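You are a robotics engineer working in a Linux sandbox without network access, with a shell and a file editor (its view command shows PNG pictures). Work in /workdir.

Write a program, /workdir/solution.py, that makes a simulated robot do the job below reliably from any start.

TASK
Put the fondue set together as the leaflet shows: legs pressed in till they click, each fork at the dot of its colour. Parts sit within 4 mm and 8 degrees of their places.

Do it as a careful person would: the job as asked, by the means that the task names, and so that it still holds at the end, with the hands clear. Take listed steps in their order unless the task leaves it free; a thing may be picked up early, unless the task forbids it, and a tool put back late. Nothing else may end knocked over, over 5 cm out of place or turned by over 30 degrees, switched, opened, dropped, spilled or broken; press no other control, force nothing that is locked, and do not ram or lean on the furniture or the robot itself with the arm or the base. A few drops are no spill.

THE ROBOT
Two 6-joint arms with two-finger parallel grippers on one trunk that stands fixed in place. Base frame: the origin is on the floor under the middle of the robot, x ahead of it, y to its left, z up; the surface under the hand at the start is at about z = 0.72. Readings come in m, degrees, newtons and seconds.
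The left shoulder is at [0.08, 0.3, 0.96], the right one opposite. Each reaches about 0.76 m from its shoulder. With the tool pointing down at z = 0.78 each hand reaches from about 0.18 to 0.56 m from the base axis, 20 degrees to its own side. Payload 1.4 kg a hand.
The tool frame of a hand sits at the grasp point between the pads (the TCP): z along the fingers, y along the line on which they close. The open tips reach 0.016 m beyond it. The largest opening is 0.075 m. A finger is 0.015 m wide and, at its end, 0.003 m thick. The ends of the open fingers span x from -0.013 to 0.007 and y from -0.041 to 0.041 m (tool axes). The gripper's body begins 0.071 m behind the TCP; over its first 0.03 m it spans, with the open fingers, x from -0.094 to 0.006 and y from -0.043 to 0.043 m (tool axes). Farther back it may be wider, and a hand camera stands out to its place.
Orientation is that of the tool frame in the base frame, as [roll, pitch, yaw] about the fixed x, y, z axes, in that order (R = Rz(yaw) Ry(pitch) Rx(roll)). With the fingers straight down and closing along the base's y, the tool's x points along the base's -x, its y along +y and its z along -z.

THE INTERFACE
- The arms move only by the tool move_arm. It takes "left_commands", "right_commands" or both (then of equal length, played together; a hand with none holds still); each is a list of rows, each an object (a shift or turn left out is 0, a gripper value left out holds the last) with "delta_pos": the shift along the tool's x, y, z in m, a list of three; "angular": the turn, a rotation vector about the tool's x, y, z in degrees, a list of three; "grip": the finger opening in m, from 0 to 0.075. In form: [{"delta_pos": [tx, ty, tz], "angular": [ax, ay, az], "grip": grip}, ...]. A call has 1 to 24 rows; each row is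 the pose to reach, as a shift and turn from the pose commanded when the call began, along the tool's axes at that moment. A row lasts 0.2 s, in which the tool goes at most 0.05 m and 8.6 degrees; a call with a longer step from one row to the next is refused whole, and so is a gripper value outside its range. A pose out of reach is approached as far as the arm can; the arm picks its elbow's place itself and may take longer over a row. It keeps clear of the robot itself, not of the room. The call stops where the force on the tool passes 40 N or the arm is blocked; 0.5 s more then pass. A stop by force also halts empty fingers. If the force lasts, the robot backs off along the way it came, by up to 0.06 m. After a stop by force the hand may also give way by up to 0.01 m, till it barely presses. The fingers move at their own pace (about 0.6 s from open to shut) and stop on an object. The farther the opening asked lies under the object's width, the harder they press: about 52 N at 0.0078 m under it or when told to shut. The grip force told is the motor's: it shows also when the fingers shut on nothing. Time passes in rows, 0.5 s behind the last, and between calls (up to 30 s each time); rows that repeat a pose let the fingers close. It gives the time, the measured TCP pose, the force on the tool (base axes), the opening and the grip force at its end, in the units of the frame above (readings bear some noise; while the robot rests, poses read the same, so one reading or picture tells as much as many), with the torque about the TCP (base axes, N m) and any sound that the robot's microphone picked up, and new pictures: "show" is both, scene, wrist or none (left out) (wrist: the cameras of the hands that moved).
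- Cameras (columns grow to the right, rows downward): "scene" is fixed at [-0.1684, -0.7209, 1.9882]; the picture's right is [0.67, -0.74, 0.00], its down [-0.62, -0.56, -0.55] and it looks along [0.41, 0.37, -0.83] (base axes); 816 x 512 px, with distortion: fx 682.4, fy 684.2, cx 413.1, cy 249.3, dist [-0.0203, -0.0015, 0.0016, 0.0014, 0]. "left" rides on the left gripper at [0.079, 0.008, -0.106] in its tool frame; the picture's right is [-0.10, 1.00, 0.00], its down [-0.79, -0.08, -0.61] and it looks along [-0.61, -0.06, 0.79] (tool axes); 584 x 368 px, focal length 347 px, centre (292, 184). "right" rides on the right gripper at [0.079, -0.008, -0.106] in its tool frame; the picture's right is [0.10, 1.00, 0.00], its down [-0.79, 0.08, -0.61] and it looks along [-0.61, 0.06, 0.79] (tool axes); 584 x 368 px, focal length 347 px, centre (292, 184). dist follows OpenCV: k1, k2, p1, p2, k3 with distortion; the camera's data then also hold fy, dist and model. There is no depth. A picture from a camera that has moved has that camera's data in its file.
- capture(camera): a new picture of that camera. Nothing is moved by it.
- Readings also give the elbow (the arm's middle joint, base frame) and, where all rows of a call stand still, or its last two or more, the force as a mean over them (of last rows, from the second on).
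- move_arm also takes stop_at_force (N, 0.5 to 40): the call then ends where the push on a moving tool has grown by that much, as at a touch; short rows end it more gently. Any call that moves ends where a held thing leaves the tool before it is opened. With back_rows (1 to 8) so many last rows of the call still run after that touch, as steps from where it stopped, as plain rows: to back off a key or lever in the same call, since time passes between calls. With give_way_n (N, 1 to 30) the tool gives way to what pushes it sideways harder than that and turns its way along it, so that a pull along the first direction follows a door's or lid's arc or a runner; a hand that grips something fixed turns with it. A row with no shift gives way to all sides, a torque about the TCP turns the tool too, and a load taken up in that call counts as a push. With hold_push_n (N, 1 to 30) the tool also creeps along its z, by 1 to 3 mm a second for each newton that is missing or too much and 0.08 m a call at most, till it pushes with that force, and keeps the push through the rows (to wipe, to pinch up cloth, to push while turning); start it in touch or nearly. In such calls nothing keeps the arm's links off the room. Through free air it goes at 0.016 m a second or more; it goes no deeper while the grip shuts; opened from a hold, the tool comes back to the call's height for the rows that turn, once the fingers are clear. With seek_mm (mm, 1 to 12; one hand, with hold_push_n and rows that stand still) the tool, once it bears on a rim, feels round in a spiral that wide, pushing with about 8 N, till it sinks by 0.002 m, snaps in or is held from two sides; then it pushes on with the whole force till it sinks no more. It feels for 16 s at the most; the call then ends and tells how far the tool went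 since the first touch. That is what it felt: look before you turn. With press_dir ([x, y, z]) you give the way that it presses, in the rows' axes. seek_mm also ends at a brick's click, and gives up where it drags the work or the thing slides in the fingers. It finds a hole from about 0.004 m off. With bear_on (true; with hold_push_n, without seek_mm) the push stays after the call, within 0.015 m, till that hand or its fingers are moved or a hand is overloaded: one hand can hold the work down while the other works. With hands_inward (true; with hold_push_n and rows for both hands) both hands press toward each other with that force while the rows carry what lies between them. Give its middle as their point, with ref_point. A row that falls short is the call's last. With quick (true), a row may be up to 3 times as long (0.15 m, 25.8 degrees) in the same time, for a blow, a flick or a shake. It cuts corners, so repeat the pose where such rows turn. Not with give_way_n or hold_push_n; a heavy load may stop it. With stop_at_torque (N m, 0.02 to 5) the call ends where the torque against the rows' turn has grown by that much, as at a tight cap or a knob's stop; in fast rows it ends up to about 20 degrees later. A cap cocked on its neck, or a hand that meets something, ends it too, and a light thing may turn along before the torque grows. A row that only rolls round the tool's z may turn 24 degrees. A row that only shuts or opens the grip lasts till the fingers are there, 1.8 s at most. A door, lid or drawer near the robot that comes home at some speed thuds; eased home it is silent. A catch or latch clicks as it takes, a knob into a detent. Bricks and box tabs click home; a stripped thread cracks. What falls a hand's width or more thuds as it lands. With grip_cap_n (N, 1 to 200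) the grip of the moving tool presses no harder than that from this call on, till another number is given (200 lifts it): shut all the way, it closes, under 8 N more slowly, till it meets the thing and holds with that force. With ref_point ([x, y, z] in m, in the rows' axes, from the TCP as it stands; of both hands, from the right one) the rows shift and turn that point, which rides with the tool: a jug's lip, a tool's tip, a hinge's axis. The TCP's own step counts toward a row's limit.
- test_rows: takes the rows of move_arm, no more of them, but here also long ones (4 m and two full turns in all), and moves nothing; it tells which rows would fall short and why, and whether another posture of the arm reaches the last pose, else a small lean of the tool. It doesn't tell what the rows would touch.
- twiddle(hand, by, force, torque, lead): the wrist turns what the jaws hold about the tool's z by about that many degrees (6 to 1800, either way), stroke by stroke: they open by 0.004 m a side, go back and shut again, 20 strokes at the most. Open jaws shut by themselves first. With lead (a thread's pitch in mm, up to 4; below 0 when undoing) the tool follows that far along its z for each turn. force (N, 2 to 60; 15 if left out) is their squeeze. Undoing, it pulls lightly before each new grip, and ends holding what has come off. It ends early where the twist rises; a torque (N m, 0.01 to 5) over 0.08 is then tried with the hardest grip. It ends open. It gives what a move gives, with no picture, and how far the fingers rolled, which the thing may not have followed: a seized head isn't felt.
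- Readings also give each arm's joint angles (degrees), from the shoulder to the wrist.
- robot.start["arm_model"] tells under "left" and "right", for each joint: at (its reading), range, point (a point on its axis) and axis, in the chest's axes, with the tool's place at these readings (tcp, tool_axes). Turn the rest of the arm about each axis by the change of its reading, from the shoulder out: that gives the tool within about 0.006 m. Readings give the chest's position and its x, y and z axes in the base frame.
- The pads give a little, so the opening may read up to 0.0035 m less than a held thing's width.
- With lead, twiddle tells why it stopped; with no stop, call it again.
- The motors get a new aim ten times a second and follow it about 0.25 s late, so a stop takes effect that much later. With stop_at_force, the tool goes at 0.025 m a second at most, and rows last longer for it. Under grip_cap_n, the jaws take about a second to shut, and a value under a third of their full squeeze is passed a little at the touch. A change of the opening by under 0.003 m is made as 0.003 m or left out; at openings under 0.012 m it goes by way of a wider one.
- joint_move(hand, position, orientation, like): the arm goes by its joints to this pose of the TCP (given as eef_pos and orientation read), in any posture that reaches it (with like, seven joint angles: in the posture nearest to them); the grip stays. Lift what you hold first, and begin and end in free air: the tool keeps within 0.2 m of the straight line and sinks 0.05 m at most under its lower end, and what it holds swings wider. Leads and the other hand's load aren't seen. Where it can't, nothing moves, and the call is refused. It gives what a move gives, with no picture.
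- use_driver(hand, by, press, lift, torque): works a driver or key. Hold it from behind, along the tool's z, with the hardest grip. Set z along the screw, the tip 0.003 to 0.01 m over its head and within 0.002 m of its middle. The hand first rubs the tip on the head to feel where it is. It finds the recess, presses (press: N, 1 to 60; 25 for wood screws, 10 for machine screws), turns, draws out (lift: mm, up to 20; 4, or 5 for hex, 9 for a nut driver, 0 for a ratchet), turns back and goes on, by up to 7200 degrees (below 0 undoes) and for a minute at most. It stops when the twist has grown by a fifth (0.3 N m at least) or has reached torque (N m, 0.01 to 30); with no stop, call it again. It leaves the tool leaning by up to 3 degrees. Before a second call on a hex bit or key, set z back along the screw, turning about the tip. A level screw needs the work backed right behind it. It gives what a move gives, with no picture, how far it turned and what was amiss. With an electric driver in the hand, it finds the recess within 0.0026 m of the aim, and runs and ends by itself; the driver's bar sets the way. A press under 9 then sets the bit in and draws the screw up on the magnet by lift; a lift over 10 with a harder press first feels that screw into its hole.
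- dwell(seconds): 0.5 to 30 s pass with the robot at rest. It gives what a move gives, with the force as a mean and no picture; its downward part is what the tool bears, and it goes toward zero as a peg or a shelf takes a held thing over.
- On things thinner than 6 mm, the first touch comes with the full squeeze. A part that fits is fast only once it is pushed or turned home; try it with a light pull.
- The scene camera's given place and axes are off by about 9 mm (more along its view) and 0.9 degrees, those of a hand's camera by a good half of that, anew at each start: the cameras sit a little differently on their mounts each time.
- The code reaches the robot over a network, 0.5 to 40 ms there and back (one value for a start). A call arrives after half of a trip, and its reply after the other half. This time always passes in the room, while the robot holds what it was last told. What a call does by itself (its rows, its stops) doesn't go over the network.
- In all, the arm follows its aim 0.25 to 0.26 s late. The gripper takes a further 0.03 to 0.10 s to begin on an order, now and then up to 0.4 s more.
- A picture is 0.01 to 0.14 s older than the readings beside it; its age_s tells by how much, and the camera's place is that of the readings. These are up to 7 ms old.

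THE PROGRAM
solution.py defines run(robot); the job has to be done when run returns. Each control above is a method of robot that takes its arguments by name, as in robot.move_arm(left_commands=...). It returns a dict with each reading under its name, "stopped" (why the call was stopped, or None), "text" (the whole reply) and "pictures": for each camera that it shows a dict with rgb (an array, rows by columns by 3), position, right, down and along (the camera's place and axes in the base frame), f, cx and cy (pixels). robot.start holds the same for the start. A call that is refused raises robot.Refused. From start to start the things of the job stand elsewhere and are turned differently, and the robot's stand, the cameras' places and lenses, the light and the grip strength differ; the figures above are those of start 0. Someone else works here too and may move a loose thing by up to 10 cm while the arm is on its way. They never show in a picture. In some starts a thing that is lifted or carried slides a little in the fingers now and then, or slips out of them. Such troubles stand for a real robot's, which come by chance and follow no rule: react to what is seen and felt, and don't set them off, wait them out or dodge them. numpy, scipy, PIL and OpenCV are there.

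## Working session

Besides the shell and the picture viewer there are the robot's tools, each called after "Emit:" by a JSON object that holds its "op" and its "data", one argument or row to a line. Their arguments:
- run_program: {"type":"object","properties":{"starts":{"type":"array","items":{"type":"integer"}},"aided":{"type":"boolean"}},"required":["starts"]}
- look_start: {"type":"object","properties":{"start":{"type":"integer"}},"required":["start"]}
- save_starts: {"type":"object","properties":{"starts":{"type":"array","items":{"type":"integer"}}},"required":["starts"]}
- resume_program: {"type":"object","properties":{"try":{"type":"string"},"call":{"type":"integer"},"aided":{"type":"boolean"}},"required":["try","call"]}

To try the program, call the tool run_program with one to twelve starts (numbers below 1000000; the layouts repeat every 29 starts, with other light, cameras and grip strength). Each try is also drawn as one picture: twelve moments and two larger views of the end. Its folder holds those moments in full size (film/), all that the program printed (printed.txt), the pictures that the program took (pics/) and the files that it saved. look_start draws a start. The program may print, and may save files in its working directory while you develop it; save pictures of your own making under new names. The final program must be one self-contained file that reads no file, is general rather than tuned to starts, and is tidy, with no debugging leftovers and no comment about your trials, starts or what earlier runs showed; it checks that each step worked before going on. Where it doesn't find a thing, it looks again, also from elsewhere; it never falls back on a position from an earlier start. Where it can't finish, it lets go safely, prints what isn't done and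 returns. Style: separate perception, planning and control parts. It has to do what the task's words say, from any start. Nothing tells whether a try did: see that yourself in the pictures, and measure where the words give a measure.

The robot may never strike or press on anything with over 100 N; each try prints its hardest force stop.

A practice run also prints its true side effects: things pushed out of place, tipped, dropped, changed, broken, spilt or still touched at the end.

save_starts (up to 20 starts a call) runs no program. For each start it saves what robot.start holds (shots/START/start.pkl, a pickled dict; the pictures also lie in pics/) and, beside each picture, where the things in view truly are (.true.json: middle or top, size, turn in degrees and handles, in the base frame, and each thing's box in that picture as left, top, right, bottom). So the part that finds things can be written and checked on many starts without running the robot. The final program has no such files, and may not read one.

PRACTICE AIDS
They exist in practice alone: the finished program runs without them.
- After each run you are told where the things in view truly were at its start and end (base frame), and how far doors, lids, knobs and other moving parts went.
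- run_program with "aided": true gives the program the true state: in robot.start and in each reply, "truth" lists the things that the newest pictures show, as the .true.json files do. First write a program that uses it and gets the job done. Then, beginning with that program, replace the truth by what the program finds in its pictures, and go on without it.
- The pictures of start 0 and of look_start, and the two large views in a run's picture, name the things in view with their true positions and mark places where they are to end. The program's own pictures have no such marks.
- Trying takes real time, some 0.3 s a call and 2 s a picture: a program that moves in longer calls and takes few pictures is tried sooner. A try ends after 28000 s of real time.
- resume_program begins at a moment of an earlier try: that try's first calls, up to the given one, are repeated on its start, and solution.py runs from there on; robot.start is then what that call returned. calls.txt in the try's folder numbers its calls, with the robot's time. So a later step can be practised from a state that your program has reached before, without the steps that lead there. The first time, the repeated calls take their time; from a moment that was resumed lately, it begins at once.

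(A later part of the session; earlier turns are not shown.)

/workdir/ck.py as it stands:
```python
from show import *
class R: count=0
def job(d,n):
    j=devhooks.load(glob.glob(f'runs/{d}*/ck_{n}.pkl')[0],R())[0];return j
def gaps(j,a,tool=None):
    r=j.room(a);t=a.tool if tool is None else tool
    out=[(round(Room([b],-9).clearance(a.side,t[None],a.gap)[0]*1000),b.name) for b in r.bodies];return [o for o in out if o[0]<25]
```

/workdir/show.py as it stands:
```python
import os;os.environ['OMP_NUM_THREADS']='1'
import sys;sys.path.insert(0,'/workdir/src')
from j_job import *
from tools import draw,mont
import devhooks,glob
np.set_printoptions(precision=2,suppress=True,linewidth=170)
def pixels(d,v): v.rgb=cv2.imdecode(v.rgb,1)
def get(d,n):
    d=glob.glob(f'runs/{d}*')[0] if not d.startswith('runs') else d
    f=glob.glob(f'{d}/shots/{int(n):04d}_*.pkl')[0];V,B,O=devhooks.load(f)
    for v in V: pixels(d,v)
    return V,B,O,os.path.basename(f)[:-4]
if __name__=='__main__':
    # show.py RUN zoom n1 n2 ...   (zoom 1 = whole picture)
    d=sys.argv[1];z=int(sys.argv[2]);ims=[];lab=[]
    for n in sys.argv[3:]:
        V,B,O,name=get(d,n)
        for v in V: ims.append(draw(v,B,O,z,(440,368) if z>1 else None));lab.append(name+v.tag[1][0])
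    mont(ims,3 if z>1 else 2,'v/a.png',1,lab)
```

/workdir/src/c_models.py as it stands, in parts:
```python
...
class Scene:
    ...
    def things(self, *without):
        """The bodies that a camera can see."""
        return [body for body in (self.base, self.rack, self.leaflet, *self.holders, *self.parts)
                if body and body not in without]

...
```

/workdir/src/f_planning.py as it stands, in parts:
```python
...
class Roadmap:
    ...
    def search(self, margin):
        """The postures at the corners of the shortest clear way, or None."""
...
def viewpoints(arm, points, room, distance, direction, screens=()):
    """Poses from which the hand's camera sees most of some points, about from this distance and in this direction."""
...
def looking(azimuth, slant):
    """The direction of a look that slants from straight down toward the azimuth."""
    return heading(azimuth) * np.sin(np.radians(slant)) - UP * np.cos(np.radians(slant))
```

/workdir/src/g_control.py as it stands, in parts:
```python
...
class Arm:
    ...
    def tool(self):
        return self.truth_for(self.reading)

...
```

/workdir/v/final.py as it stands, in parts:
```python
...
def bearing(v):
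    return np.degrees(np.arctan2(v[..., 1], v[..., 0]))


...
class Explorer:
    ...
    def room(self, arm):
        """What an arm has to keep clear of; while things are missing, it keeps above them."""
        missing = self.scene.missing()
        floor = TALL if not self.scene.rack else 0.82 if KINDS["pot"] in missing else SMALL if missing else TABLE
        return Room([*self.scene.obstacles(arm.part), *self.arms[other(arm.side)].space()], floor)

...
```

Emit:
{"op": "run_program", "data": {
  "starts": [59,77,81,82,86]
}}

```text
start 59: the program ran to its end; ended at 454 s after 249 calls; force stops 0; side effects: fondue leg2 is still touched; picture: runs/024_start59/film.png
truly, at the start (base frame, m): fondue base middle [0.385, -0.16, 0.799], turned -90.0 degrees; fondue burner middle [0.592, -0.231, 0.739], turned -11.0 degrees; fuel tin middle [0.187, -0.345, 0.743], turned 132.0 degrees; burner cover middle [0.59, -0.393, 0.738], turned 180.0 degrees; flame snuffer middle [0.371, -0.639, 0.733], turned -152.0 degrees; pot ring middle [0.292, -0.475, 0.736], turned -90.0 degrees; fondue pot middle [0.372, 0.233, 0.767], turned 67.0 degrees; splash guard middle [0.47, -0.48, 0.741], turned -90.0 degrees; sauce cup middle [0.234, 0.063, 0.746], turned 31.0 degrees; sauce cup middle [0.358, 0.085, 0.746], turned 2.0 degrees; sauce cup middle [0.709, 0.285, 0.737], turned 9.0 degrees; sauce cup middle [0.701, 0.131, 0.737], turned 99.0 degrees; red fondue fork middle [0.363, -0.587, 0.835], turned -90.0 degrees; orange fondue fork middle [0.255, -0.587, 0.835], turned -90.0 degrees; yellow fondue fork middle [0.435, -0.587, 0.835], turned -90.0 degrees; green fondue fork middle [0.291, -0.587, 0.835], turned -90.0 degrees
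truly, at the end (base frame, m): fondue base middle [0.385, -0.16, 0.799], turned -90.0 degrees; fondue burner middle [0.367, -0.159, 0.762], turned -25.0 degrees; burner cover middle [0.366, -0.161, 0.782], turned -141.0 degrees; flame snuffer middle [0.366, -0.161, 0.803], turned 70.0 degrees; pot ring middle [0.293, -0.475, 0.736], turned -90.0 degrees; fondue pot middle [0.372, 0.233, 0.767], turned 67.0 degrees; splash guard middle [0.47, -0.48, 0.741], turned -90.0 degrees; sauce cup middle [0.358, 0.085, 0.746], turned 2.0 degrees; sauce cup middle [0.709, 0.285, 0.737], turned 9.0 degrees; sauce cup middle [0.701, 0.131, 0.737], turned 99.0 degrees; red fondue fork middle [0.363, -0.587, 0.835], turned -90.0 degrees; orange fondue fork middle [0.255, -0.587, 0.835], turned -90.0 degrees; yellow fondue fork middle [0.435, -0.587, 0.835], turned -90.0 degrees; green fondue fork middle [0.291, -0.587, 0.835], turned -90.0 degrees; blue fondue fork middle [0.399, -0.587, 0.835], turned -90.0 degrees; white fondue fork middle [0.327, -0.587, 0.835], turned -90.0 degrees
Trying again: the base is not where it was.
Trying again: the base is not to be seen.
Trying again: the base is not to be seen.
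Giving up: the base is not to be seen.
Not in place: 3 x leg, 4 x cup, 6 x fork, 1 x ring, 1 x pot, 1 x guard.

start 77: the program ran to its end; ended at 719 s after 407 calls; force stops 3, the hardest at 46 N; side effects: fondue leg2 is still touched; picture: runs/024_start77/film.png
truly, at the start (base frame, m): fondue base middle [0.475, -0.1, 0.799], turned -90.0 degrees; fondue burner middle [0.714, -0.087, 0.735], turned 90.0 degrees; fuel tin middle [0.436, -0.587, 0.738], turned 25.0 degrees; burner cover middle [0.509, -0.301, 0.742], turned -90.0 degrees; flame snuffer middle [0.419, -0.3, 0.742], turned -90.0 degrees; pot ring middle [0.344, -0.414, 0.736], turned 174.0 degrees; fondue pot middle [0.419, 0.265, 0.767], turned 90.0 degrees; splash guard middle [0.558, -0.421, 0.741], turned -90.0 degrees; sauce cup middle [0.315, 0.102, 0.746], turned -69.0 degrees; sauce cup middle [0.469, 0.099, 0.746], turned 92.0 degrees; sauce cup middle [0.561, 0.1, 0.746], turned 41.0 degrees; sauce cup middle [0.677, 0.067, 0.742], turned 161.0 degrees; red fondue fork middle [0.451, -0.527, 0.835], turned -90.0 degrees; orange fondue fork middle [0.343, -0.527, 0.835], turned -90.0 degrees; yellow fondue fork middle [0.523, -0.528, 0.835], turned -90.0 degrees; green fondue fork middle [0.379, -0.527, 0.835], turned -90.0 degrees
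truly, at the end (base frame, m): fondue base middle [0.485, -0.093, 0.799], turned -84.0 degrees; burner cover middle [0.468, -0.095, 0.782], turned -82.0 degrees; flame snuffer middle [0.468, -0.095, 0.803], turned -65.0 degrees; pot ring middle [0.344, -0.414, 0.736], turned 174.0 degrees; fondue pot middle [0.419, 0.265, 0.767], turned 90.0 degrees; splash guard middle [0.559, -0.421, 0.741], turned -90.0 degrees; sauce cup middle [0.316, 0.102, 0.746], turned -69.0 degrees; sauce cup middle [0.469, 0.099, 0.746], turned 92.0 degrees; sauce cup middle [0.562, 0.1, 0.746], turned 41.0 degrees; sauce cup middle [0.52, 0.317, 0.746], turned 138.0 degrees; red fondue fork middle [0.451, -0.527, 0.835], turned -90.0 degrees; orange fondue fork middle [0.343, -0.527, 0.835], turned -90.0 degrees; yellow fondue fork middle [0.523, -0.528, 0.835], turned -90.0 degrees; green fondue fork middle [0.379, -0.527, 0.835], turned -90.0 degrees; blue fondue fork middle [0.487, -0.527, 0.835], turned -90.0 degrees; white fondue fork middle [0.415, -0.527, 0.835], turned -90.0 degrees
Trying again: the burner is not where it was.
Trying again: the base is not where it was.
Trying again: the right hand was stopped: stopped in row 6 (right hand): the force on the tool passed its limit at 45 N (the readings are from after the stop); the commanded pose is now the measured one.
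Trying again: no clear way for the right arm.
Trying again: no clear way for the right arm.
Trying again: the right hand was stopped: stopped in row 6 (right hand): the force on the tool passed its limit at 46 N (the readings are from after the stop); the commanded pose is now the measured one.
Trying again: the right hand was stopped: stopped in row 7 (right hand): the force on the tool passed its limit at 43 N (the readings are from after the stop); the commanded pose is now the measured one.
Trying again: a move was refused: 34 is not a number from 1 to 30.
Trying again: there is no place to put the leg down.
Trying again: there is no place to put the leg down.
Giving up: there is no place to put the leg down.
Not in place: 3 x leg, 4 x cup, 6 x fork, 1 x ring, 1 x pot, 1 x guard.

start 81: the program ran to its end; ended at 965 s after 631 calls; force stops 0; side effects: fondue fork red is still touched; picture: runs/024_start81/film.png
truly, at the start (base frame, m): fondue base middle [0.449, -0.095, 0.799], turned -174.0 degrees; fondue burner middle [0.681, -0.256, 0.741], turned -120.0 degrees; fuel tin middle [0.35, -0.31, 0.747], turned -90.0 degrees; burner cover middle [0.52, -0.31, 0.742], turned -90.0 degrees; flame snuffer middle [0.43, -0.31, 0.742], turned -90.0 degrees; pot ring middle [0.392, -0.425, 0.736], turned -90.0 degrees; fondue pot middle [0.497, 0.322, 0.767], turned 176.0 degrees; splash guard middle [0.57, -0.43, 0.741], turned -90.0 degrees; sauce cup middle [0.339, 0.265, 0.746], turned -153.0 degrees; sauce cup middle [0.495, 0.124, 0.746], turned 55.0 degrees; sauce cup middle [0.779, 0.167, 0.737], turned 173.0 degrees; sauce cup middle [0.636, 0.139, 0.746], turned 84.0 degrees; red fondue fork middle [0.463, -0.537, 0.835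], turned -90.0 degrees; orange fondue fork middle [0.355, -0.537, 0.835], turned -90.0 degrees; yellow fondue fork middle [0.535, -0.537, 0.835], turned -90.0 degrees; green fondue fork middle [0.391, -0.537, 0.835], turned -90.0 degrees
truly, at the end (base frame, m): fondue base middle [0.434, -0.109, 0.799], turned -180.0 degrees; pot ring middle [0.393, -0.425, 0.736], turned -90.0 degrees; splash guard middle [0.57, -0.43, 0.741], turned -90.0 degrees; sauce cup middle [0.321, -0.006, 0.765], turned 165.0 degrees; sauce cup middle [0.321, -0.09, 0.764], turned 16.0 degrees; sauce cup middle [0.548, -0.005, 0.764], turned 143.0 degrees; sauce cup middle [0.547, -0.091, 0.764], turned 43.0 degrees; red fondue fork middle [0.293, -0.437, 0.959], turned 3.0 degrees; orange fondue fork middle [0.355, -0.537, 0.835], turned -90.0 degrees; yellow fondue fork middle [0.535, -0.537, 0.835], turned -90.0 degrees; green fondue fork middle [0.391, -0.537, 0.835], turned -90.0 degrees; blue fondue fork middle [0.499, -0.537, 0.835], turned -90.0 degrees; white fondue fork middle [0.427, -0.537, 0.835], turned -90.0 degrees; stand leg middle [0.434, -0.159, 0.796], turned -141.0 degrees; stand leg middle [0.375, -0.057, 0.796], turned -131.0 degrees; shampoo bottle middle [0.64, 0.535, 0.764], turned -90.0 degrees
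Trying again: the burner cannot be put in as it sits in the fingers.
Trying again: the base is not where it was.
Trying again: there is no place to put the fork down.
Trying again: there is no place to put the fork down.
Giving up: there is no place to put the fork down.
Not in place: 6 x fork, 1 x ring, 1 x pot, 1 x guard.

start 82: the program ran to its end; ended at 848 s after 552 calls; force stops 0; side effects: none; picture: runs/024_start82/film.png
truly, at the start (base frame, m): fondue base middle [0.485, -0.06, 0.799], turned -90.0 degrees; fondue burner middle [0.688, -0.282, 0.74], turned 10.0 degrees; fuel tin middle [0.293, -0.2, 0.744], turned -2.0 degrees; burner cover middle [0.52, -0.26, 0.742], turned -90.0 degrees; flame snuffer middle [0.43, -0.26, 0.742], turned -90.0 degrees; pot ring middle [0.392, -0.375, 0.736], turned -90.0 degrees; fondue pot middle [0.388, 0.307, 0.767], turned 101.0 degrees; splash guard middle [0.57, -0.38, 0.741], turned -90.0 degrees; sauce cup middle [0.318, 0.14, 0.746], turned 141.0 degrees; sauce cup middle [0.401, 0.155, 0.746], turned 165.0 degrees; sauce cup middle [0.738, 0.013, 0.737], turned 40.0 degrees; sauce cup middle [0.654, 0.135, 0.746], turned -157.0 degrees; red fondue fork middle [0.463, -0.487, 0.835], turned -90.0 degrees; orange fondue fork middle [0.355, -0.487, 0.835], turned -90.0 degrees; yellow fondue fork middle [0.535, -0.487, 0.835], turned -90.0 degrees; green fondue fork middle [0.391, -0.487, 0.835], turned -90.0 degrees
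truly, at the end (base frame, m): fondue base middle [0.463, -0.094, 0.799], turned -79.0 degrees; fondue burner middle [0.445, -0.097, 0.762], turned 50.0 degrees; burner cover middle [0.445, -0.097, 0.782], turned -48.0 degrees; flame snuffer middle [0.445, -0.098, 0.803], turned -59.0 degrees; pot ring middle [0.393, -0.375, 0.736], turned -90.0 degrees; fondue pot middle [0.389, 0.307, 0.767], turned 101.0 degrees; splash guard middle [0.57, -0.381, 0.741], turned -90.0 degrees; sauce cup middle [0.422, 0.013, 0.764], turned 164.0 degrees; sauce cup middle [0.743, 0.006, 0.737], turned 46.0 degrees; sauce cup middle [0.382, -0.226, 0.764], turned 175.0 degrees; red fondue fork middle [0.463, -0.487, 0.835], turned -90.0 degrees; orange fondue fork middle [0.355, -0.487, 0.835], turned -90.0 degrees; yellow fondue fork middle [0.535, -0.487, 0.835], turned -90.0 degrees; green fondue fork middle [0.391, -0.487, 0.835], turned -90.0 degrees; blue fondue fork middle [0.499, -0.487, 0.835], turned -90.0 degrees; white fondue fork middle [0.427, -0.487, 0.835], turned -90.0 degrees
Trying again: the fingers did not close on the cup.
Trying again: the fingers did not close on the cup.
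Trying again: the left arm stopped on its way: out of reach.
Trying again: the left arm stopped on its way: out of reach.
Giving up: the left arm stopped on its way: out of reach.
Not in place: 1 x cup, 6 x fork, 1 x ring, 1 x pot, 1 x guard.

start 86: the program ran to its end; ended at 1172 s after 718 calls; force stops 1, the hardest at 40 N; side effects: fondue fork red is still touched; picture: runs/024_start86/film.png
truly, at the start (base frame, m): fondue base middle [0.485, -0.06, 0.799], turned -90.0 degrees; fondue burner middle [0.682, -0.214, 0.74], turned -25.0 degrees; fuel tin middle [0.318, -0.255, 0.747], turned 156.0 degrees; burner cover middle [0.52, -0.26, 0.742], turned -90.0 degrees; flame snuffer middle [0.393, -0.262, 0.742], turned -58.0 degrees; pot ring middle [0.36, -0.399, 0.736], turned 179.0 degrees; fondue pot middle [0.346, 0.329, 0.767], turned 0.0 degrees; splash guard middle [0.57, -0.38, 0.741], turned -90.0 degrees; sauce cup middle [0.5, 0.291, 0.746], turned -32.0 degrees; sauce cup middle [0.48, 0.167, 0.746], turned 133.0 degrees; sauce cup middle [0.679, -0.087, 0.743], turned -15.0 degrees; sauce cup middle [0.66, 0.212, 0.746], turned -5.0 degrees; red fondue fork middle [0.463, -0.487, 0.835], turned -90.0 degrees; orange fondue fork middle [0.355, -0.487, 0.835], turned -90.0 degrees; yellow fondue fork middle [0.535, -0.487, 0.835], turned -90.0 degrees; green fondue fork middle [0.391, -0.487, 0.835], turned -90.0 degrees
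truly, at the end (base frame, m): fondue base middle [0.438, -0.011, 0.799], turned -89.0 degrees; pot ring middle [0.36, -0.399, 0.736], turned 179.0 degrees; fondue pot middle [0.347, 0.329, 0.767], turned 0.0 degrees; splash guard middle [0.57, -0.38, 0.741], turned -90.0 degrees; sauce cup middle [0.331, 0.102, 0.764], turned 83.0 degrees; sauce cup middle [0.336, -0.127, 0.764], turned -51.0 degrees; red fondue fork middle [0.352, -0.472, 0.99], turned -21.0 degrees; orange fondue fork middle [0.355, -0.487, 0.835], turned -90.0 degrees; yellow fondue fork middle [0.535, -0.487, 0.835], turned -90.0 degrees; green fondue fork middle [0.391, -0.487, 0.835], turned -90.0 degrees; blue fondue fork middle [0.499, -0.487, 0.835], turned -90.0 degrees; white fondue fork middle [0.427, -0.487, 0.835], turned -90.0 degrees; stand leg middle [0.488, -0.01, 0.796], turned -129.0 degrees; stand leg middle [0.387, -0.071, 0.796], turned -129.0 degrees; small soap dish middle [0.535, 0.58, 0.732], turned -90.0 degrees; round guest soap middle [0.525, 0.66, 0.73], turned -90.0 degrees
Trying again: the right hand was stopped: stopped in row 8 (right hand): the force on the tool passed its limit at 40 N (the readings are from after the stop); the commanded pose is now the measured one.
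Trying again: the fingers did not close on the cup.
Trying again: the base is not where it was.
Trying again: the fingers did not close on the cup.
Trying again: the base is not where it was.
Trying again: the left hand was stopped: stopped in row 11 (left hand): the arm was blocked; the commanded pose is now the measured one.
Trying again: the fork is not to be seen in the fingers.
Trying again: there is no place to put the fork down.
Trying again: there is no place to put the fork down.
Giving up: there is no place to put the fork down.
Not in place: 6 x fork, 1 x ring, 1 x pot, 1 x guard.
```

```bash
cd /workdir; ./lg 024_start59 . 150 | tail -16; ls runs/024_start59/shots | tail -5; python3 show.py 024_start59 1 $(ls runs/024_start59/shots | tail -3 | cut -c1-4 | sort -u)
```

```text
[220] ==== leg left 0.31 from [533.1,162.1,729.0] lean 40.00 grip [-5.3,0.0,60.5] open 31.40
[225] inspect leg 0.70 moved [0.0,-1.4,-0.3] tilt 0.25
[228] inspect leg 0.82 moved [-0.6,-0.1,0.5] tilt 0.12
[229] at grip [-0.6,-0.7,-0.3] [-1.0,1.2,0.2]
[230] gap 10.90 11.40 51.00 [-1.0,1.3,2.6]
[232] measure 1 0.82 slid [-0.1,-0.2,-0.5] [-0.0,-0.7,0.0]
[237] measure 2 0.75 slid [-0.5,-0.1,0.4] [-0.0,0.8,-0.1]
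[237] hover [-0.1,0.6,30.4] tilt 0.40 yaw 0.19
[241] settled [-0.0,-0.8,17.3] tilt 0.16 [1.3,-2.0,0.5]
[243] Trouble the base is not where it was
[244] CHECKPOINT trouble cpu 102 t 424
[247] Trouble the base is not to be seen
[248] CHECKPOINT trouble cpu 111 t 447
[248] Trouble the base is not to be seen
[249] CHECKPOINT trouble cpu 118 t 454
[249] Trouble the base is not to be seen
0225_inspect.pkl
0228_inspect.pkl
0232_measure.pkl
0237_measure.pkl
0242_nobase.pkl
```

View /workdir/v/a.png

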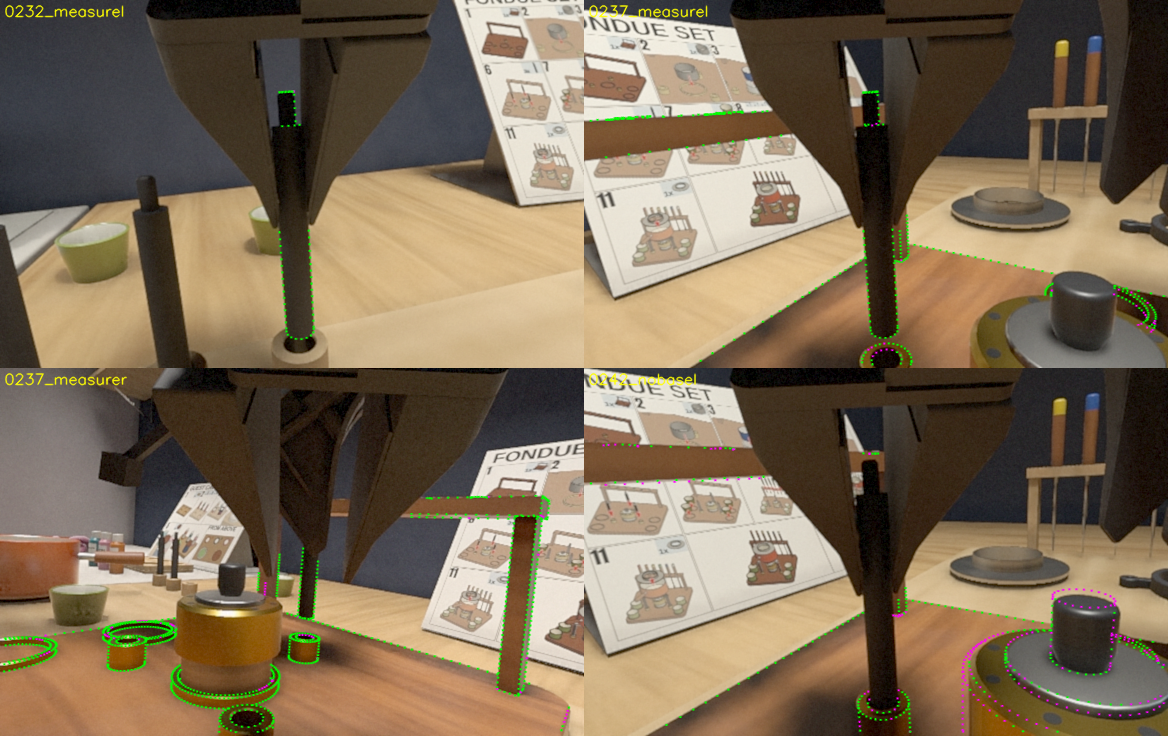

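```bash
cd /workdir; for s in 77 81 82 86; do echo "--- $s"; ./lg 024_start$s '====|Trouble|dragged|BASE|set down|FOUND' 118 | sed 's/ grip \[.*//; s/(the readings.*//' | uniq | awk '!/==== (cover|snuffer)/' ; done
```

```text
--- 77
[48] ==== cup left 6.94 from [674.9,68.0,724.1] lean 50.86
[52] ==== cup left 4.57 from [672.6,66.9,725.0] lean 42.40
[64] set down cup [519.9,319.4,729.0] 0.00
[75] ==== burner left 0.95 from [688.6,69.6,722.0] lean 49.32
[80] Trouble the burner is not where it was
[87] FOUND burner 0.67 [717.0,-89.8,720.4] 1.17
[87] ==== haul [-60.0,0.0,0.0] right
[99] dragged [1.7,0.2,1.0] [7.8,0.3,0.0] 20.20
[102] BASE shifted [4.5,-0.5,-2.6]
[103] ==== burner right 1.55 from [717.0,-89.8,720.4] lean 50.68
[109] ==== burner right 1.77 from [715.4,-83.5,722.3] lean 54.16
[123] Trouble the base is not where it was
[131] BASE moved [-2.2,-6.2,0.0]
[131] set down burner [519.9,193.0,729.0] 0.00
[139] ==== burner left 0.30 from [521.2,197.9,731.4] lean 19.82
[146] ==== burner left 0.33 from [525.3,198.0,727.9] lean 19.77
[177] ==== haul [48.3,0.1,0.0] right
[189] dragged [-45.5,-1.3,-1.7] [-1.0,1.1,4.2] 20.70
[191] Trouble the right hand was stopped: stopped in row 6 (right hand): the force on the tool passed its limit at 45 
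[192] ==== tin right 0.71 from [434.9,-589.6,721.0] lean 10.22
[193] Trouble no clear way for the right arm
[194] ==== tin right 0.87 from [434.9,-589.6,721.0] lean 19.23
[195] Trouble no clear way for the right arm
[196] ==== tin right 1.16 from [434.9,-589.6,721.0] lean 28.88
[201] ==== tin right 1.56 from [439.1,-586.5,720.9] lean 21.37
[245] ==== haul [48.2,3.6,0.0] right
[258] dragged [-46.5,-4.0,-2.0] [-1.5,1.5,6.3] 20.70
[260] Trouble the right hand was stopped: stopped in row 6 (right hand): the force on the tool passed its limit at 46 
[276] BASE shifted [0.5,7.1,0.6]
[295] ==== haul [48.9,7.0,0.0] right
[305] dragged [-46.5,-8.1,-1.4] [-3.3,-1.0,8.2] 21.80
[307] Trouble the right hand was stopped: stopped in row 7 (right hand): the force on the tool passed its limit at 43 
[345] ==== haul [49.5,8.2,0.0] right
[358] dragged [5.6,2.0,1.8] [-7.6,-1.5,8.3] 21.80
[361] BASE shifted [11.0,1.5,2.6]
[362] ==== leg left 0.31 from [624.5,220.1,729.0] lean 40.00
[367] ==== leg left 0.31 from [624.4,217.0,728.7] lean 39.84
[400] Trouble a move was refused: 34 is not a number from 1 to 30
[401] Trouble there is no place to put the leg down
[402] Trouble there is no place to put the leg down
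[403] Trouble there is no place to put the leg down
--- 81
[48] ==== burner right 1.18 from [677.1,-257.5,727.1] lean 34.15
[51] ==== burner right 1.10 from [680.6,-255.6,726.9] lean 36.25
[62] Trouble the burner cannot be put in as it sits in the fingers
[63] set down burner [609.9,-306.0,729.0] 0.00
[73] ==== burner right 0.32 from [613.4,-306.1,729.6] lean 19.50
[107] ==== tin right 0.26 from [350.9,-313.6,729.5] lean 11.08
[227] ==== leg left 0.21 from [631.7,310.5,729.0] lean 30.00
[268] ==== leg left 0.14 from [631.8,260.5,729.0] lean 30.00
[308] ==== leg left 0.14 from [632.0,210.5,729.0] lean 30.00
[348] ==== cup left 0.02 from [494.2,123.4,729.5] lean 11.05
[382] ==== cup left 0.16 from [636.0,139.1,729.6] lean 31.59
[396] set down cup [399.9,144.0,729.0] 0.00
[406] ==== cup right 0.15 from [398.9,142.8,728.5] lean 20.02
[444] ==== cup left 0.01 from [338.9,264.7,729.4] lean 11.14
[477] ==== cup left 5.46 from [779.8,166.9,721.0] lean 59.85
[483] ==== cup left 5.11 from [777.9,169.8,721.4] lean 59.02
[523] ==== fork right 0.67 from [464.2,-541.1,850.5] lean 40.00
[526] ==== fork right 0.80 from [465.0,-545.5,849.3] lean 39.35
[617] Trouble the base is not where it was
[627] BASE moved [-15.2,-14.2,0.0]
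[627] Trouble there is no place to put the fork down
[628] Trouble there is no place to put the fork down
[629] Trouble there is no place to put the fork down
--- 82
[48] ==== burner right 1.23 from [687.0,-282.0,726.6] lean 39.27
[79] ==== tin left 0.40 from [299.1,-201.3,727.1] lean 29.79
[195] ==== leg left 0.17 from [630.3,262.2,729.0] lean 30.00
[235] ==== leg left 0.14 from [629.5,362.2,729.0] lean 30.00
[277] ==== leg left 0.14 from [629.9,312.2,729.0] lean 30.00
[346] ==== cup right 0.04 from [316.8,139.5,729.1] lean 10.37
[381] ==== cup left 0.01 from [400.3,155.1,729.4] lean 10.96
[413] ==== cup left 0.27 from [653.5,136.7,729.4] lean 31.25
[419] ==== cup left 0.30 from [655.5,139.2,729.9] lean 40.32
[450] ==== haul [-20.0,-30.0,0.0] right
[463] dragged [10.5,3.6,0.7] [7.5,7.6,-5.4] 10.80
[466] BASE shifted [-4.5,7.6,1.3]
[467] ==== cup left 7.08 from [738.7,14.2,720.6] lean 58.47
[478] Trouble the fingers did not close on the cup
[487] FOUND cup 0.76 [746.3,9.7,721.5] 1.04
[487] ==== haul [0.0,-30.0,0.0] right
[498] dragged [-1.2,4.5,0.0] [-2.1,11.0,-0.9] 11.00
[501] BASE shifted [-6.7,5.6,0.7]
[502] ==== cup left 7.85 from [746.3,9.7,721.5] lean 59.50
[514] Trouble the fingers did not close on the cup
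[526] Trouble the left arm stopped on its way: out of reach
[538] Trouble the left arm stopped on its way: out of reach
[550] Trouble the left arm stopped on its way: out of reach
--- 86
[48] ==== burner right 1.14 from [679.8,-215.8,726.2] lean 31.46
[52] ==== burner right 1.20 from [687.4,-212.5,727.9] lean 37.10
[88] ==== tin right 0.28 from [318.2,-255.8,729.1] lean 10.15
[194] ==== leg left 0.30 from [632.2,362.4,729.0] lean 40.00
[230] ==== leg left 0.14 from [632.3,312.4,729.0] lean 30.00
[267] ==== leg left 0.15 from [632.4,262.4,729.0] lean 30.00
[310] ==== cup right 0.33 from [480.6,167.4,729.5] lean 41.41
[357] ==== cup left 0.02 from [501.5,293.4,729.5] lean 11.32
[393] ==== cup left 0.31 from [660.7,213.6,729.4] lean 41.02
[428] ==== haul [-40.0,30.0,0.0] right
[444] dragged [6.2,-2.4,0.3] [12.6,-5.6,-0.5] 11.10
[448] ==== cup right 2.67 from [676.4,-87.9,725.7] lean 47.98
[453] ==== cup right 1.91 from [676.6,-85.2,727.8] lean 50.60
[461] Trouble the right hand was stopped: stopped in row 8 (right hand): the force on the tool passed its limit at 40 
[472] FOUND cup 0.78 [676.6,-88.4,725.9] 17.18
[472] ==== cup right 1.73 from [676.6,-88.4,725.9] lean 49.23
[488] Trouble the fingers did not close on the cup
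[499] FOUND cup 0.79 [671.1,-78.9,727.7] 20.87
[499] ==== haul [0.0,30.0,0.0] right
[503] Trouble the base is not where it was
[510] BASE moved [4.2,-1.2,0.0]
[510] ==== haul [-20.0,30.0,0.0] right
[522] dragged [2.6,-4.7,-0.7] [2.9,-11.1,4.3] 11.10
[526] ==== cup right 1.59 from [671.1,-78.9,727.7] lean 44.20
[540] Trouble the fingers did not close on the cup
[551] FOUND cup 0.73 [718.7,-60.4,720.3] 0.87
[551] ==== cup right 1.89 from [718.7,-60.4,720.3] lean 50.55
[572] Trouble the base is not where it was
[581] BASE moved [-3.3,0.7,0.0]
[581] set down cup [339.8,-251.4,729.0] 0.00
[590] ==== cup right 0.31 from [343.1,-251.1,729.5] lean 11.07
[622] ==== haul [44.6,-45.6,0.0] left
[635] dragged [-37.6,35.6,-10.9] [0.0,1.1,-0.1] 9.50
[637] Trouble the left hand was stopped: stopped in row 11 (left hand): the arm was blocked; the commanded pose is now
[644] ==== fork right 0.99 from [463.7,-491.6,850.5] lean 50.00
[711] Trouble the fork is not to be seen in the fingers
[712] Trouble there is no place to put the fork down
[713] Trouble there is no place to put the fork down
[714] Trouble there is no place to put the fork down
```

```bash
cd /workdir; cat > rw <<'E'
#!/bin/bash
# rw RUN from to side: condensed raw readings
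f=$(ls -d /workdir/runs/$1*|head -1)/raw.txt
python3 - "$f" $2 $3 ${4:-right} <<'P'
import sys,re
f,a,b,s=sys.argv[1],int(sys.argv[2]),int(sys.argv[3]),sys.argv[4]
for l in open(f):
    n=int(l.split()[0])
    if a<=n<=b:
        g=lambda k:(re.search(s+'_'+k+r': (\[.*?\]|\S+)',l) or [0,''])[1].replace(' ','')
        h=l.split('|')[0];x=re.findall(r'heard[^;]*|out of reach[^;]*',l)
        print(n,re.sub(r", 'press_dir': \[.*?\]",'',h[len(str(n))+10:]).replace("'",'').replace(' ','')[:60],g('eef_pos'),g('force'),g('finger_gap'),*[y[:60] for y in x])
P
E
chmod +x rw; ./rw 024_start77 91 101; ./rw 024_start77 182 191; ./rw 024_start77 350 360;  ./rw 024_start86 627 637 left
```

```text
92 {}[(r,4)]None [0.5084,-0.1034,0.7897] [-2.4,-0.3,1.2] 0.0399
93 {}[(r,4)]None [0.5204,-0.0965,0.7735] [-1.9,-1.2,1.1] 0.0399
94 {}[(r,1)]None [0.5223,-0.0961,0.7744] [-4.4,-0.1,3.9] 0.0207
95 {}[(r,5)]None [0.5167,-0.0964,0.776] [6.0,2.2,-6.0] 0.0206
96 {}[(r,7)]None [0.5014,-0.0969,0.7758] [4.8,-0.1,-0.2] 0.0202
97 {}[(r,5)]None [0.4878,-0.0947,0.7755] [4.8,0.2,-1.0] 0.0202
98 {}[(r,5)]None [0.4764,-0.0944,0.7759] [6.9,-0.6,-0.4] 0.0202
99 {}[(r,5)]None [0.4636,-0.0952,0.7755] [7.8,0.3,0.0] 0.0202
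100 {}[(r,1)]None [0.4648,-0.0968,0.7754] [0.5,-0.6,-0.2] 0.0401 out of reach, approached as far as the arm can: row 1 (row 1
101 {}[(r,6)]None [0.4276,-0.107,0.7999] [0.9,0.9,-2.0] 0.0401
183 {}[(r,4)]None [0.4519,-0.1015,0.7888] [-1.4,-0.3,1.0] 0.0399
184 {}[(r,4)]None [0.4635,-0.0962,0.7738] [-1.6,-1.0,2.0] 0.0399
185 {}[(r,1)]None [0.465,-0.0966,0.7743] [-1.8,-0.5,0.3] 0.0399
186 {}[(r,1)]None [0.4644,-0.0973,0.7732] [0.8,0.3,0.8] 0.0399
187 {}[(r,1)]None [0.4648,-0.0974,0.7728] [-0.3,0.5,-0.3] 0.0211
188 {}[(r,5)]None [0.4669,-0.0992,0.7709] [-12.5,-5.3,16.2] 0.0207
189 {}[(r,7)]stoppedinrow6(righthand):theforceonthetoolpassedits [0.468,-0.0986,0.7701] [-1.0,1.1,4.2] 0.0207
190 {}[(r,1)]None [0.4695,-0.0973,0.7704] [-1.3,0.5,2.7] 0.0398
191 {}[(r,6)]None [0.4478,-0.107,0.8011] [2.1,1.5,-1.4] 0.0398
350 {}[(r,8)]None [0.4726,-0.107,0.8085] [-2.6,-0.8,0.8] 0.0401
352 {}[(r,4)]None [0.4719,-0.1028,0.7884] [0.5,-0.4,2.1] 0.0401
353 {}[(r,4)]None [0.4705,-0.097,0.7672] [-1.2,-1.7,0.7] 0.0401
354 {}[(r,1)]None [0.4702,-0.0965,0.7673] [-0.8,-0.8,1.0] 0.0218
355 {}[(r,5)]None [0.4727,-0.0988,0.7668] [-8.8,-1.2,1.0] 0.0219
356 {}[(r,7)]None [0.4753,-0.0996,0.7672] [-3.9,1.9,5.0] 0.0228
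357 {}[(r,10)]None [0.4865,-0.0974,0.767] [-10.0,-1.7,8.2] 0.0228
358 {}[(r,10)]None [0.5255,-0.0867,0.7693] [-7.6,-1.5,8.3] 0.0218
359 {}[(r,1)]None [0.5336,-0.0842,0.7693] [-9.3,-2.2,2.1] 0.0405
360 {}[(r,6)]None [0.5544,-0.0782,0.8025] [-4.5,-0.9,-5.6] 0.0393
627 {}[(l,11)]None [0.3714,0.0658,0.8369] [-2.9,0.9,0.2] 0.0396
629 {}[(l,4)]None [0.3755,0.059,0.8197] [-1.7,1.5,0.4] 0.0396
630 {}[(l,4)]None [0.3833,0.0527,0.8009] [-1.8,0.6,0.8] 0.0396
631 {}[(l,1)]None [0.3844,0.052,0.8016] [-1.2,1.7,2.1] 0.0109
632 {}[(l,5)]None [0.384,0.0501,0.8014] [-7.4,5.1,10.8] 0.0109
633 {}[(l,8)]None [0.3849,0.0485,0.8016] [-11.1,10.0,19.9] 0.0109
634 {}[(l,10)]None [0.3888,0.0441,0.7972] [-13.4,12.3,21.4] 0.0107
635 {}[(l,11)]stoppedinrow11(lefthand):thearmwasblocked;thecomma [0.391,0.0425,0.7923] [0.0,1.1,-0.1] 0.0095
636 {}[(l,1)]None [0.3953,0.0379,0.7924] [1.7,0.2,0.7] 0.0405
637 {}[(l,6)]None [0.3866,0.049,0.8315] [-2.3,2.0,0.2] 0.0405
```

```bash
cd /workdir; ./rw 024_start59 241 249 left;  ./rw 024_start59 241 249 right; cat > d6.py <<'E'
from ck import *
j=job('024_start59',244);sc=j.scene
for a in j.arms.values():
    print(a.side,a.tool[:3,3],a.part and a.part.name,gaps(j,a))
    for look in CIRCLES[0]+CIRCLES[1]:
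        m=sc.base.middle
        print('  ',look,len(viewpoints(a,m[None],j.room(a),.4,looking(bearing(m-SHOULDER[a.side])+look[1],look[2]),sc.things())))
E
python3 d6.py
```

```text
241 {}[(l,3)]None [0.4414,-0.1517,0.8159] [1.3,-2.0,0.5] 0.0109
243 {}[(l,4)]None [0.4417,-0.1514,0.8256] [0.8,0.0,-1.3] 0.0109
244 econds:0.5}[]None [0.4417,-0.1515,0.8258] [0.1,-0.3,-2.0] 0.0109
245 {}[(l,24)]None [0.3897,0.2373,1.0315] [1.0,-0.5,-0.9] 0.0109
246 {}[(l,12)]None [0.3214,0.4399,1.0245] [-1.8,-1.2,-2.1] 0.0109
247 {}[(r,14)]None [0.3215,0.44,1.0247] [-1.1,-0.5,-1.2] 0.0109
248 econds:0.5}[]None [0.3216,0.4401,1.0247] [-0.2,-1.2,-1.3] 0.0109
249 econds:0.5}[]None [0.3216,0.4401,1.0248] [-0.6,-0.6,-1.2] 0.0109
241 {}[(l,3)]None [0.3428,-0.2333,0.8359] [0.0,-1.8,0.5] 0.0285
243 {}[(l,4)]None [0.3427,-0.2332,0.8359] [0.2,-0.4,0.8] 0.0285
244 econds:0.5}[]None [0.3428,-0.2332,0.8361] [1.8,0.0,-0.3] 0.0285
245 {}[(l,24)]None [0.3427,-0.2331,0.8361] [0.2,0.1,-0.8] 0.0285
246 {}[(l,12)]None [0.3427,-0.2331,0.8358] [0.2,-0.4,-0.1] 0.0285
247 {}[(r,14)]None [0.3225,-0.4509,1.0307] [-1.4,1.1,-1.7] 0.0285
248 econds:0.5}[]None [0.3225,-0.4511,1.0308] [-0.1,-0.5,-0.8] 0.0285
249 econds:0.5}[]None [0.3225,-0.4512,1.0309] [-1.5,-0.3,-0.3] 0.0285
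left [ 0.43 -0.16  0.83] leg [(-1, 'right arm')]
   (True, 0, 20, 0.3) 0
   (True, 45, 40, 0.3) 0
   (True, -45, 40, 0.3) 0
   (False, 0, 45, 0.3) 0
   (False, 30, 30, 0.3) 0
   (True, 0, 55, 0.36) 0
   (True, 0, 0, 0.24) 0
right [ 0.35 -0.24  0.83] None []
   (True, 0, 20, 0.3) 0
   (True, 45, 40, 0.3) 0
   (True, -45, 40, 0.3) 0
   (False, 0, 45, 0.3) 0
   (False, 30, 30, 0.3) 0
   (True, 0, 55, 0.36) 0
   (True, 0, 0, 0.24) 0
```

```bash
cd /workdir; awk -F'[][]' '$2>=523 && $2<=630' runs/024_start81/log.txt | cut -c1-125 | grep -v settled; echo; awk -F'[][]' '$2>=644' runs/024_start86/log.txt | cut -c1-125| grep -v settled
```

```text
[523] colours [2,4,1,5,0,3] caps [[14.5,1.8,-15.8],
[523] ==== fork right 0.67 from [464.2,-541.1,850.5] lean 40.00 grip [-5.3,0.0,63.5] open 33.60
[526] inspect fork 0.69 moved [0.7,-4.4,-1.2] tilt 0.67 bias [0.0,0.0,0.0]
[526] ==== fork right 0.80 from [465.0,-545.5,849.3] lean 39.35 grip [-5.3,0.0,63.5] open 33.60
[529] inspect fork 0.68 moved [-1.2,1.6,0.4] tilt 0.85 bias [0.0,0.0,0.0]
[533] inspect fork 0.55 moved [-0.2,3.5,2.0] tilt 1.86 bias [0.0,0.0,0.0]
[534] at grip [0.2,-0.3,-0.2] [1.0,0.5,0.5]
[535] gap 12.80 13.60 52.40 [0.2,-0.6,2.3]
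[541] measure 1 0.75 slid [-0.0,0.1,-0.5] [0.0,-0.0,-0.1] bias [0.0,0.0,0.0] gap 12.80
[550] measure 3 0.64 slid [-0.2,-0.2,-0.3] [0.2,-2.6,-0.3] bias [0.6,-1.7,-0.0] gap 12.70
[550] hover [3.6,-1.7,127.7] tilt 2.70 yaw -0.54
[558] measure 3 0.68 slid [-0.1,0.1,0.0] [-0.1,0.0,0.1] bias [1.1,-0.8,-0.7] gap 12.70
[558] hover [0.9,1.3,117.1] tilt 0.11 yaw 0.19
[561] pecked [3.8,0.8,114.8] tilt 0.82 [2.9,0.5,3.7]
[567] measure 3 0.73 slid [1.2,-0.1,-1.0] [0.0,1.5,-0.0] bias [0.8,-0.7,-0.3] gap 12.70
[567] hover [-3.9,-0.5,117.2] tilt 1.31 yaw 0.07
[577] measure 3 0.68 slid [-0.0,0.0,0.2] [-0.0,-0.0,-0.1] bias [0.6,-1.4,-0.2] gap 12.70
[577] hover [1.5,0.3,118.6] tilt 0.28 yaw 0.13
[580] pecked [3.6,-0.2,114.8] tilt 0.77 [1.8,0.4,4.2]
[586] measure 3 0.70 slid [1.1,-0.1,-1.9] [-0.0,1.7,0.0] bias [1.2,-1.8,-0.5] gap 12.80
[586] hover [-2.8,-1.6,115.5] tilt 1.30 yaw -0.20
[596] measure 3 0.73 slid [0.1,0.0,0.1] [0.0,0.3,-0.1] bias [1.1,-2.4,-1.1] gap 12.80
[596] hover [-0.8,-0.1,115.8] tilt 0.46 yaw 0.01
[598] pecked [0.6,1.5,94.3] tilt 0.10 [2.6,0.2,0.8]
[604] measure 3 0.72 slid [0.0,0.0,0.0] [-0.1,-0.0,0.0] bias [1.1,-2.8,-0.5] gap 12.70
[604] in hole True [-0.5,1.5,-0.0] tilt 0.22
[610] measure 2 0.33 slid [0.0,0.0,0.0] [0.0,0.0,0.0] bias [1.4,-1.8,3.7] gap 13.00
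[610] down [-33.3,-4.1,2.9] tilt 7.60
[617] Trouble the base is not where it was
[618] CHECKPOINT trouble cpu 195 t 929
[627] BASE moved [-15.2,-14.2,0.0]
[627] Trouble there is no place to put the fork down
[628] CHECKPOINT trouble cpu 205 t 956
[628] Trouble there is no place to put the fork down
[629] CHECKPOINT trouble cpu 206 t 958
[629] Trouble there is no place to put the fork down

[644] colours [2,4,1,5,0,3] caps [[14.8,1.4,-14.6],
[7.0,5.0,1.1],
[7.5,-6.1,-3.9]]
[644] ==== fork right 0.99 from [463.7,-491.6,850.5] lean 50.00 grip [-5.0,0.0,47.2] open 33.60
[647] inspect fork 0.79 moved [-1.3,1.0,2.2] tilt 0.94 bias [0.0,0.0,0.0]
[651] inspect fork 0.71 moved [-0.5,0.2,-0.8] tilt 1.94 bias [0.0,0.0,0.0]
[652] at grip [0.8,0.4,-1.0] [0.4,-0.6,0.9]
[653] gap 12.80 13.60 54.70 [2.1,0.2,1.8]
[659] measure 1 0.84 slid [0.5,-0.2,-2.2] [0.1,2.9,-0.2] bias [0.0,0.0,0.0] gap 12.80
[667] measure 3 0.57 slid [0.8,-0.5,1.1] [0.1,-4.9,-0.1] bias [-0.3,-0.2,-0.0] gap 12.80
[667] hover [14.7,5.7,130.8] tilt 6.22 yaw -0.20
[677] measure 3 0.43 slid [-8.4,0.5,-2.6] [0.4,1.6,-0.4] bias [-0.6,0.5,0.4] gap 12.80
[677] hover [-15.7,-12.8,115.6] tilt 5.88 yaw 0.38
[684] measure 3 0.58 slid [5.1,-0.4,3.0] [-0.3,-2.2,0.3] bias [0.3,0.4,1.4] gap 12.80
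[684] hover [-5.2,-4.4,115.9] tilt 15.59 yaw 0.09
[691] pecked [-106.6,-92.4,65.8] tilt 14.28 [1.8,-0.7,0.5]
[696] measure 3 0.20 slid [0.0,0.0,0.0] [0.0,0.0,0.0] bias [-1.2,-2.2,0.6] gap 12.60
[696] in hole False [93.4,-112.9,-2.0] tilt 18.41
[703] measure 3 0.29 slid [0.0,0.0,0.0] [0.0,0.0,0.0] bias [-2.8,-2.0,-0.8] gap 12.60
[710] measure 3 0.25 slid [0.0,0.0,0.0] [0.0,0.0,0.0] bias [-2.8,-2.2,-0.7] gap 12.60
[711] Trouble the fork is not to be seen in the fingers
[712] CHECKPOINT trouble cpu 250 t 1155
[712] Trouble there is no place to put the fork down
[713] CHECKPOINT trouble cpu 251 t 1157
[713] Trouble there is no place to put the fork down
[714] CHECKPOINT trouble cpu 252 t 1158
[714] Trouble there is no place to put the fork down
```

```bash
cd /workdir; ./rw 024_start81 604 617; ./rw 024_start86 659 692; python3 show.py 024_start86 1 667 677
```

```text
605 {}[(r,5)]None [0.5734,-0.2028,1.013] [1.3,-0.4,10.6] 0.0128
606 {}[(r,7)]None [0.5922,-0.202,0.9934] [1.2,-0.3,20.2] 0.0131
607 {}[(r,8)]None [0.5382,-0.2068,0.9184] [-1.5,-2.1,22.0] 0.013
608 {hold_push_n:3}[(r,8)]None [0.5404,-0.2064,0.9255] [4.1,-1.2,3.4] 0.013
611 {}[(r,5)]None [0.5084,-0.2248,0.9411] [2.7,-4.1,-1.6] 0.013
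612 {}[(r,7)]None [0.521,-0.2181,0.9755] [-2.1,-6.6,-3.1] 0.0131
613 {}[(r,6)]None [0.5434,-0.2108,1.0147] [2.9,-5.9,-0.9] 0.0132
614 {}[(r,6)]None [0.5484,-0.1825,1.0486] [-1.3,-0.6,-1.0] 0.0127
617 {}[(r,1)]None [0.5479,-0.181,1.0488] [-1.4,-0.5,-0.7] 0.0127
660 {}[(r,17)]None [0.4763,-0.2415,1.0819] [1.8,1.0,0.5] 0.0128
661 {}[(r,18)]None [0.551,0.0841,1.0623] [-4.9,-2.8,-2.2] 0.0128
662 {}[(l,17)]None [0.551,0.0842,1.0624] [-2.4,-1.3,-1.0] 0.0128
665 {}[(l,6)]None [0.551,0.0843,1.0624] [-2.3,-1.7,-1.1] 0.0128
666 {}[(l,6)]None [0.551,0.0843,1.0624] [-2.3,-1.9,-1.1] 0.0128
668 {}[(r,13)]None [0.5418,0.0781,1.0541] [-3.3,-3.2,-2.6] 0.0128
669 {}[(r,11)]None [0.5425,0.0817,1.0461] [-3.1,-1.9,-1.2] 0.0128
670 {}[(r,14)]None [0.544,0.083,1.0455] [-3.0,-1.6,0.6] 0.0128
671 {}[(r,14)]None [0.5363,0.0757,1.0436] [-0.4,-0.3,5.8] 0.0128
672 {}[(r,18)]None [0.5193,0.0623,1.0382] [-1.4,0.0,15.7] 0.0128
675 {}[(l,5)]None [0.5193,0.0622,1.0382] [-1.8,0.0,16.7] 0.0128
676 {}[(l,5)]None [0.5193,0.0621,1.0382] [-1.0,-0.4,16.0] 0.0128
678 {}[(r,15)]None [0.5117,0.0558,1.0245] [-2.7,-3.5,25.5] 0.0128
679 {}[(r,18)]stoppedinrow13(righthand):thearmwasblocked;thecomm [0.51,0.0533,1.0393] [-1.7,-1.4,2.4] 0.0128
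682 {}[(l,5)]None [0.5097,0.053,1.0396] [-1.0,-1.6,3.2] 0.0128
683 {}[(l,5)]None [0.5096,0.0529,1.0396] [-0.8,-0.2,4.7] 0.0128
685 {}[(r,24)]None [0.5452,0.0819,1.042] [-4.4,-2.5,7.1] 0.0129
686 {}[(r,4)]None [0.556,0.0909,1.0616] [-3.1,-1.7,16.1] 0.0129
687 {}[(r,9)]None [0.5323,0.0723,1.0345] [-2.3,-0.6,18.5] 0.0128
688 {}[(r,17)]None [0.5252,0.0668,1.032] [-2.8,-2.1,20.9] 0.0128
689 {}[(r,21)]None [0.5047,0.0524,1.0176] [-6.4,-5.8,24.9] 0.0128
690 {}[(r,24)]None [0.4973,0.0441,1.0088] [-11.8,-10.6,32.8] 0.0129
691 {hold_push_n:2.5}[(r,8)]None [0.4748,0.0212,0.9846] [1.8,-0.7,0.5] 0.0127
692 {}[(r,5)]None [0.4659,0.0167,0.998] [-3.0,-2.7,-2.0] 0.0126
```

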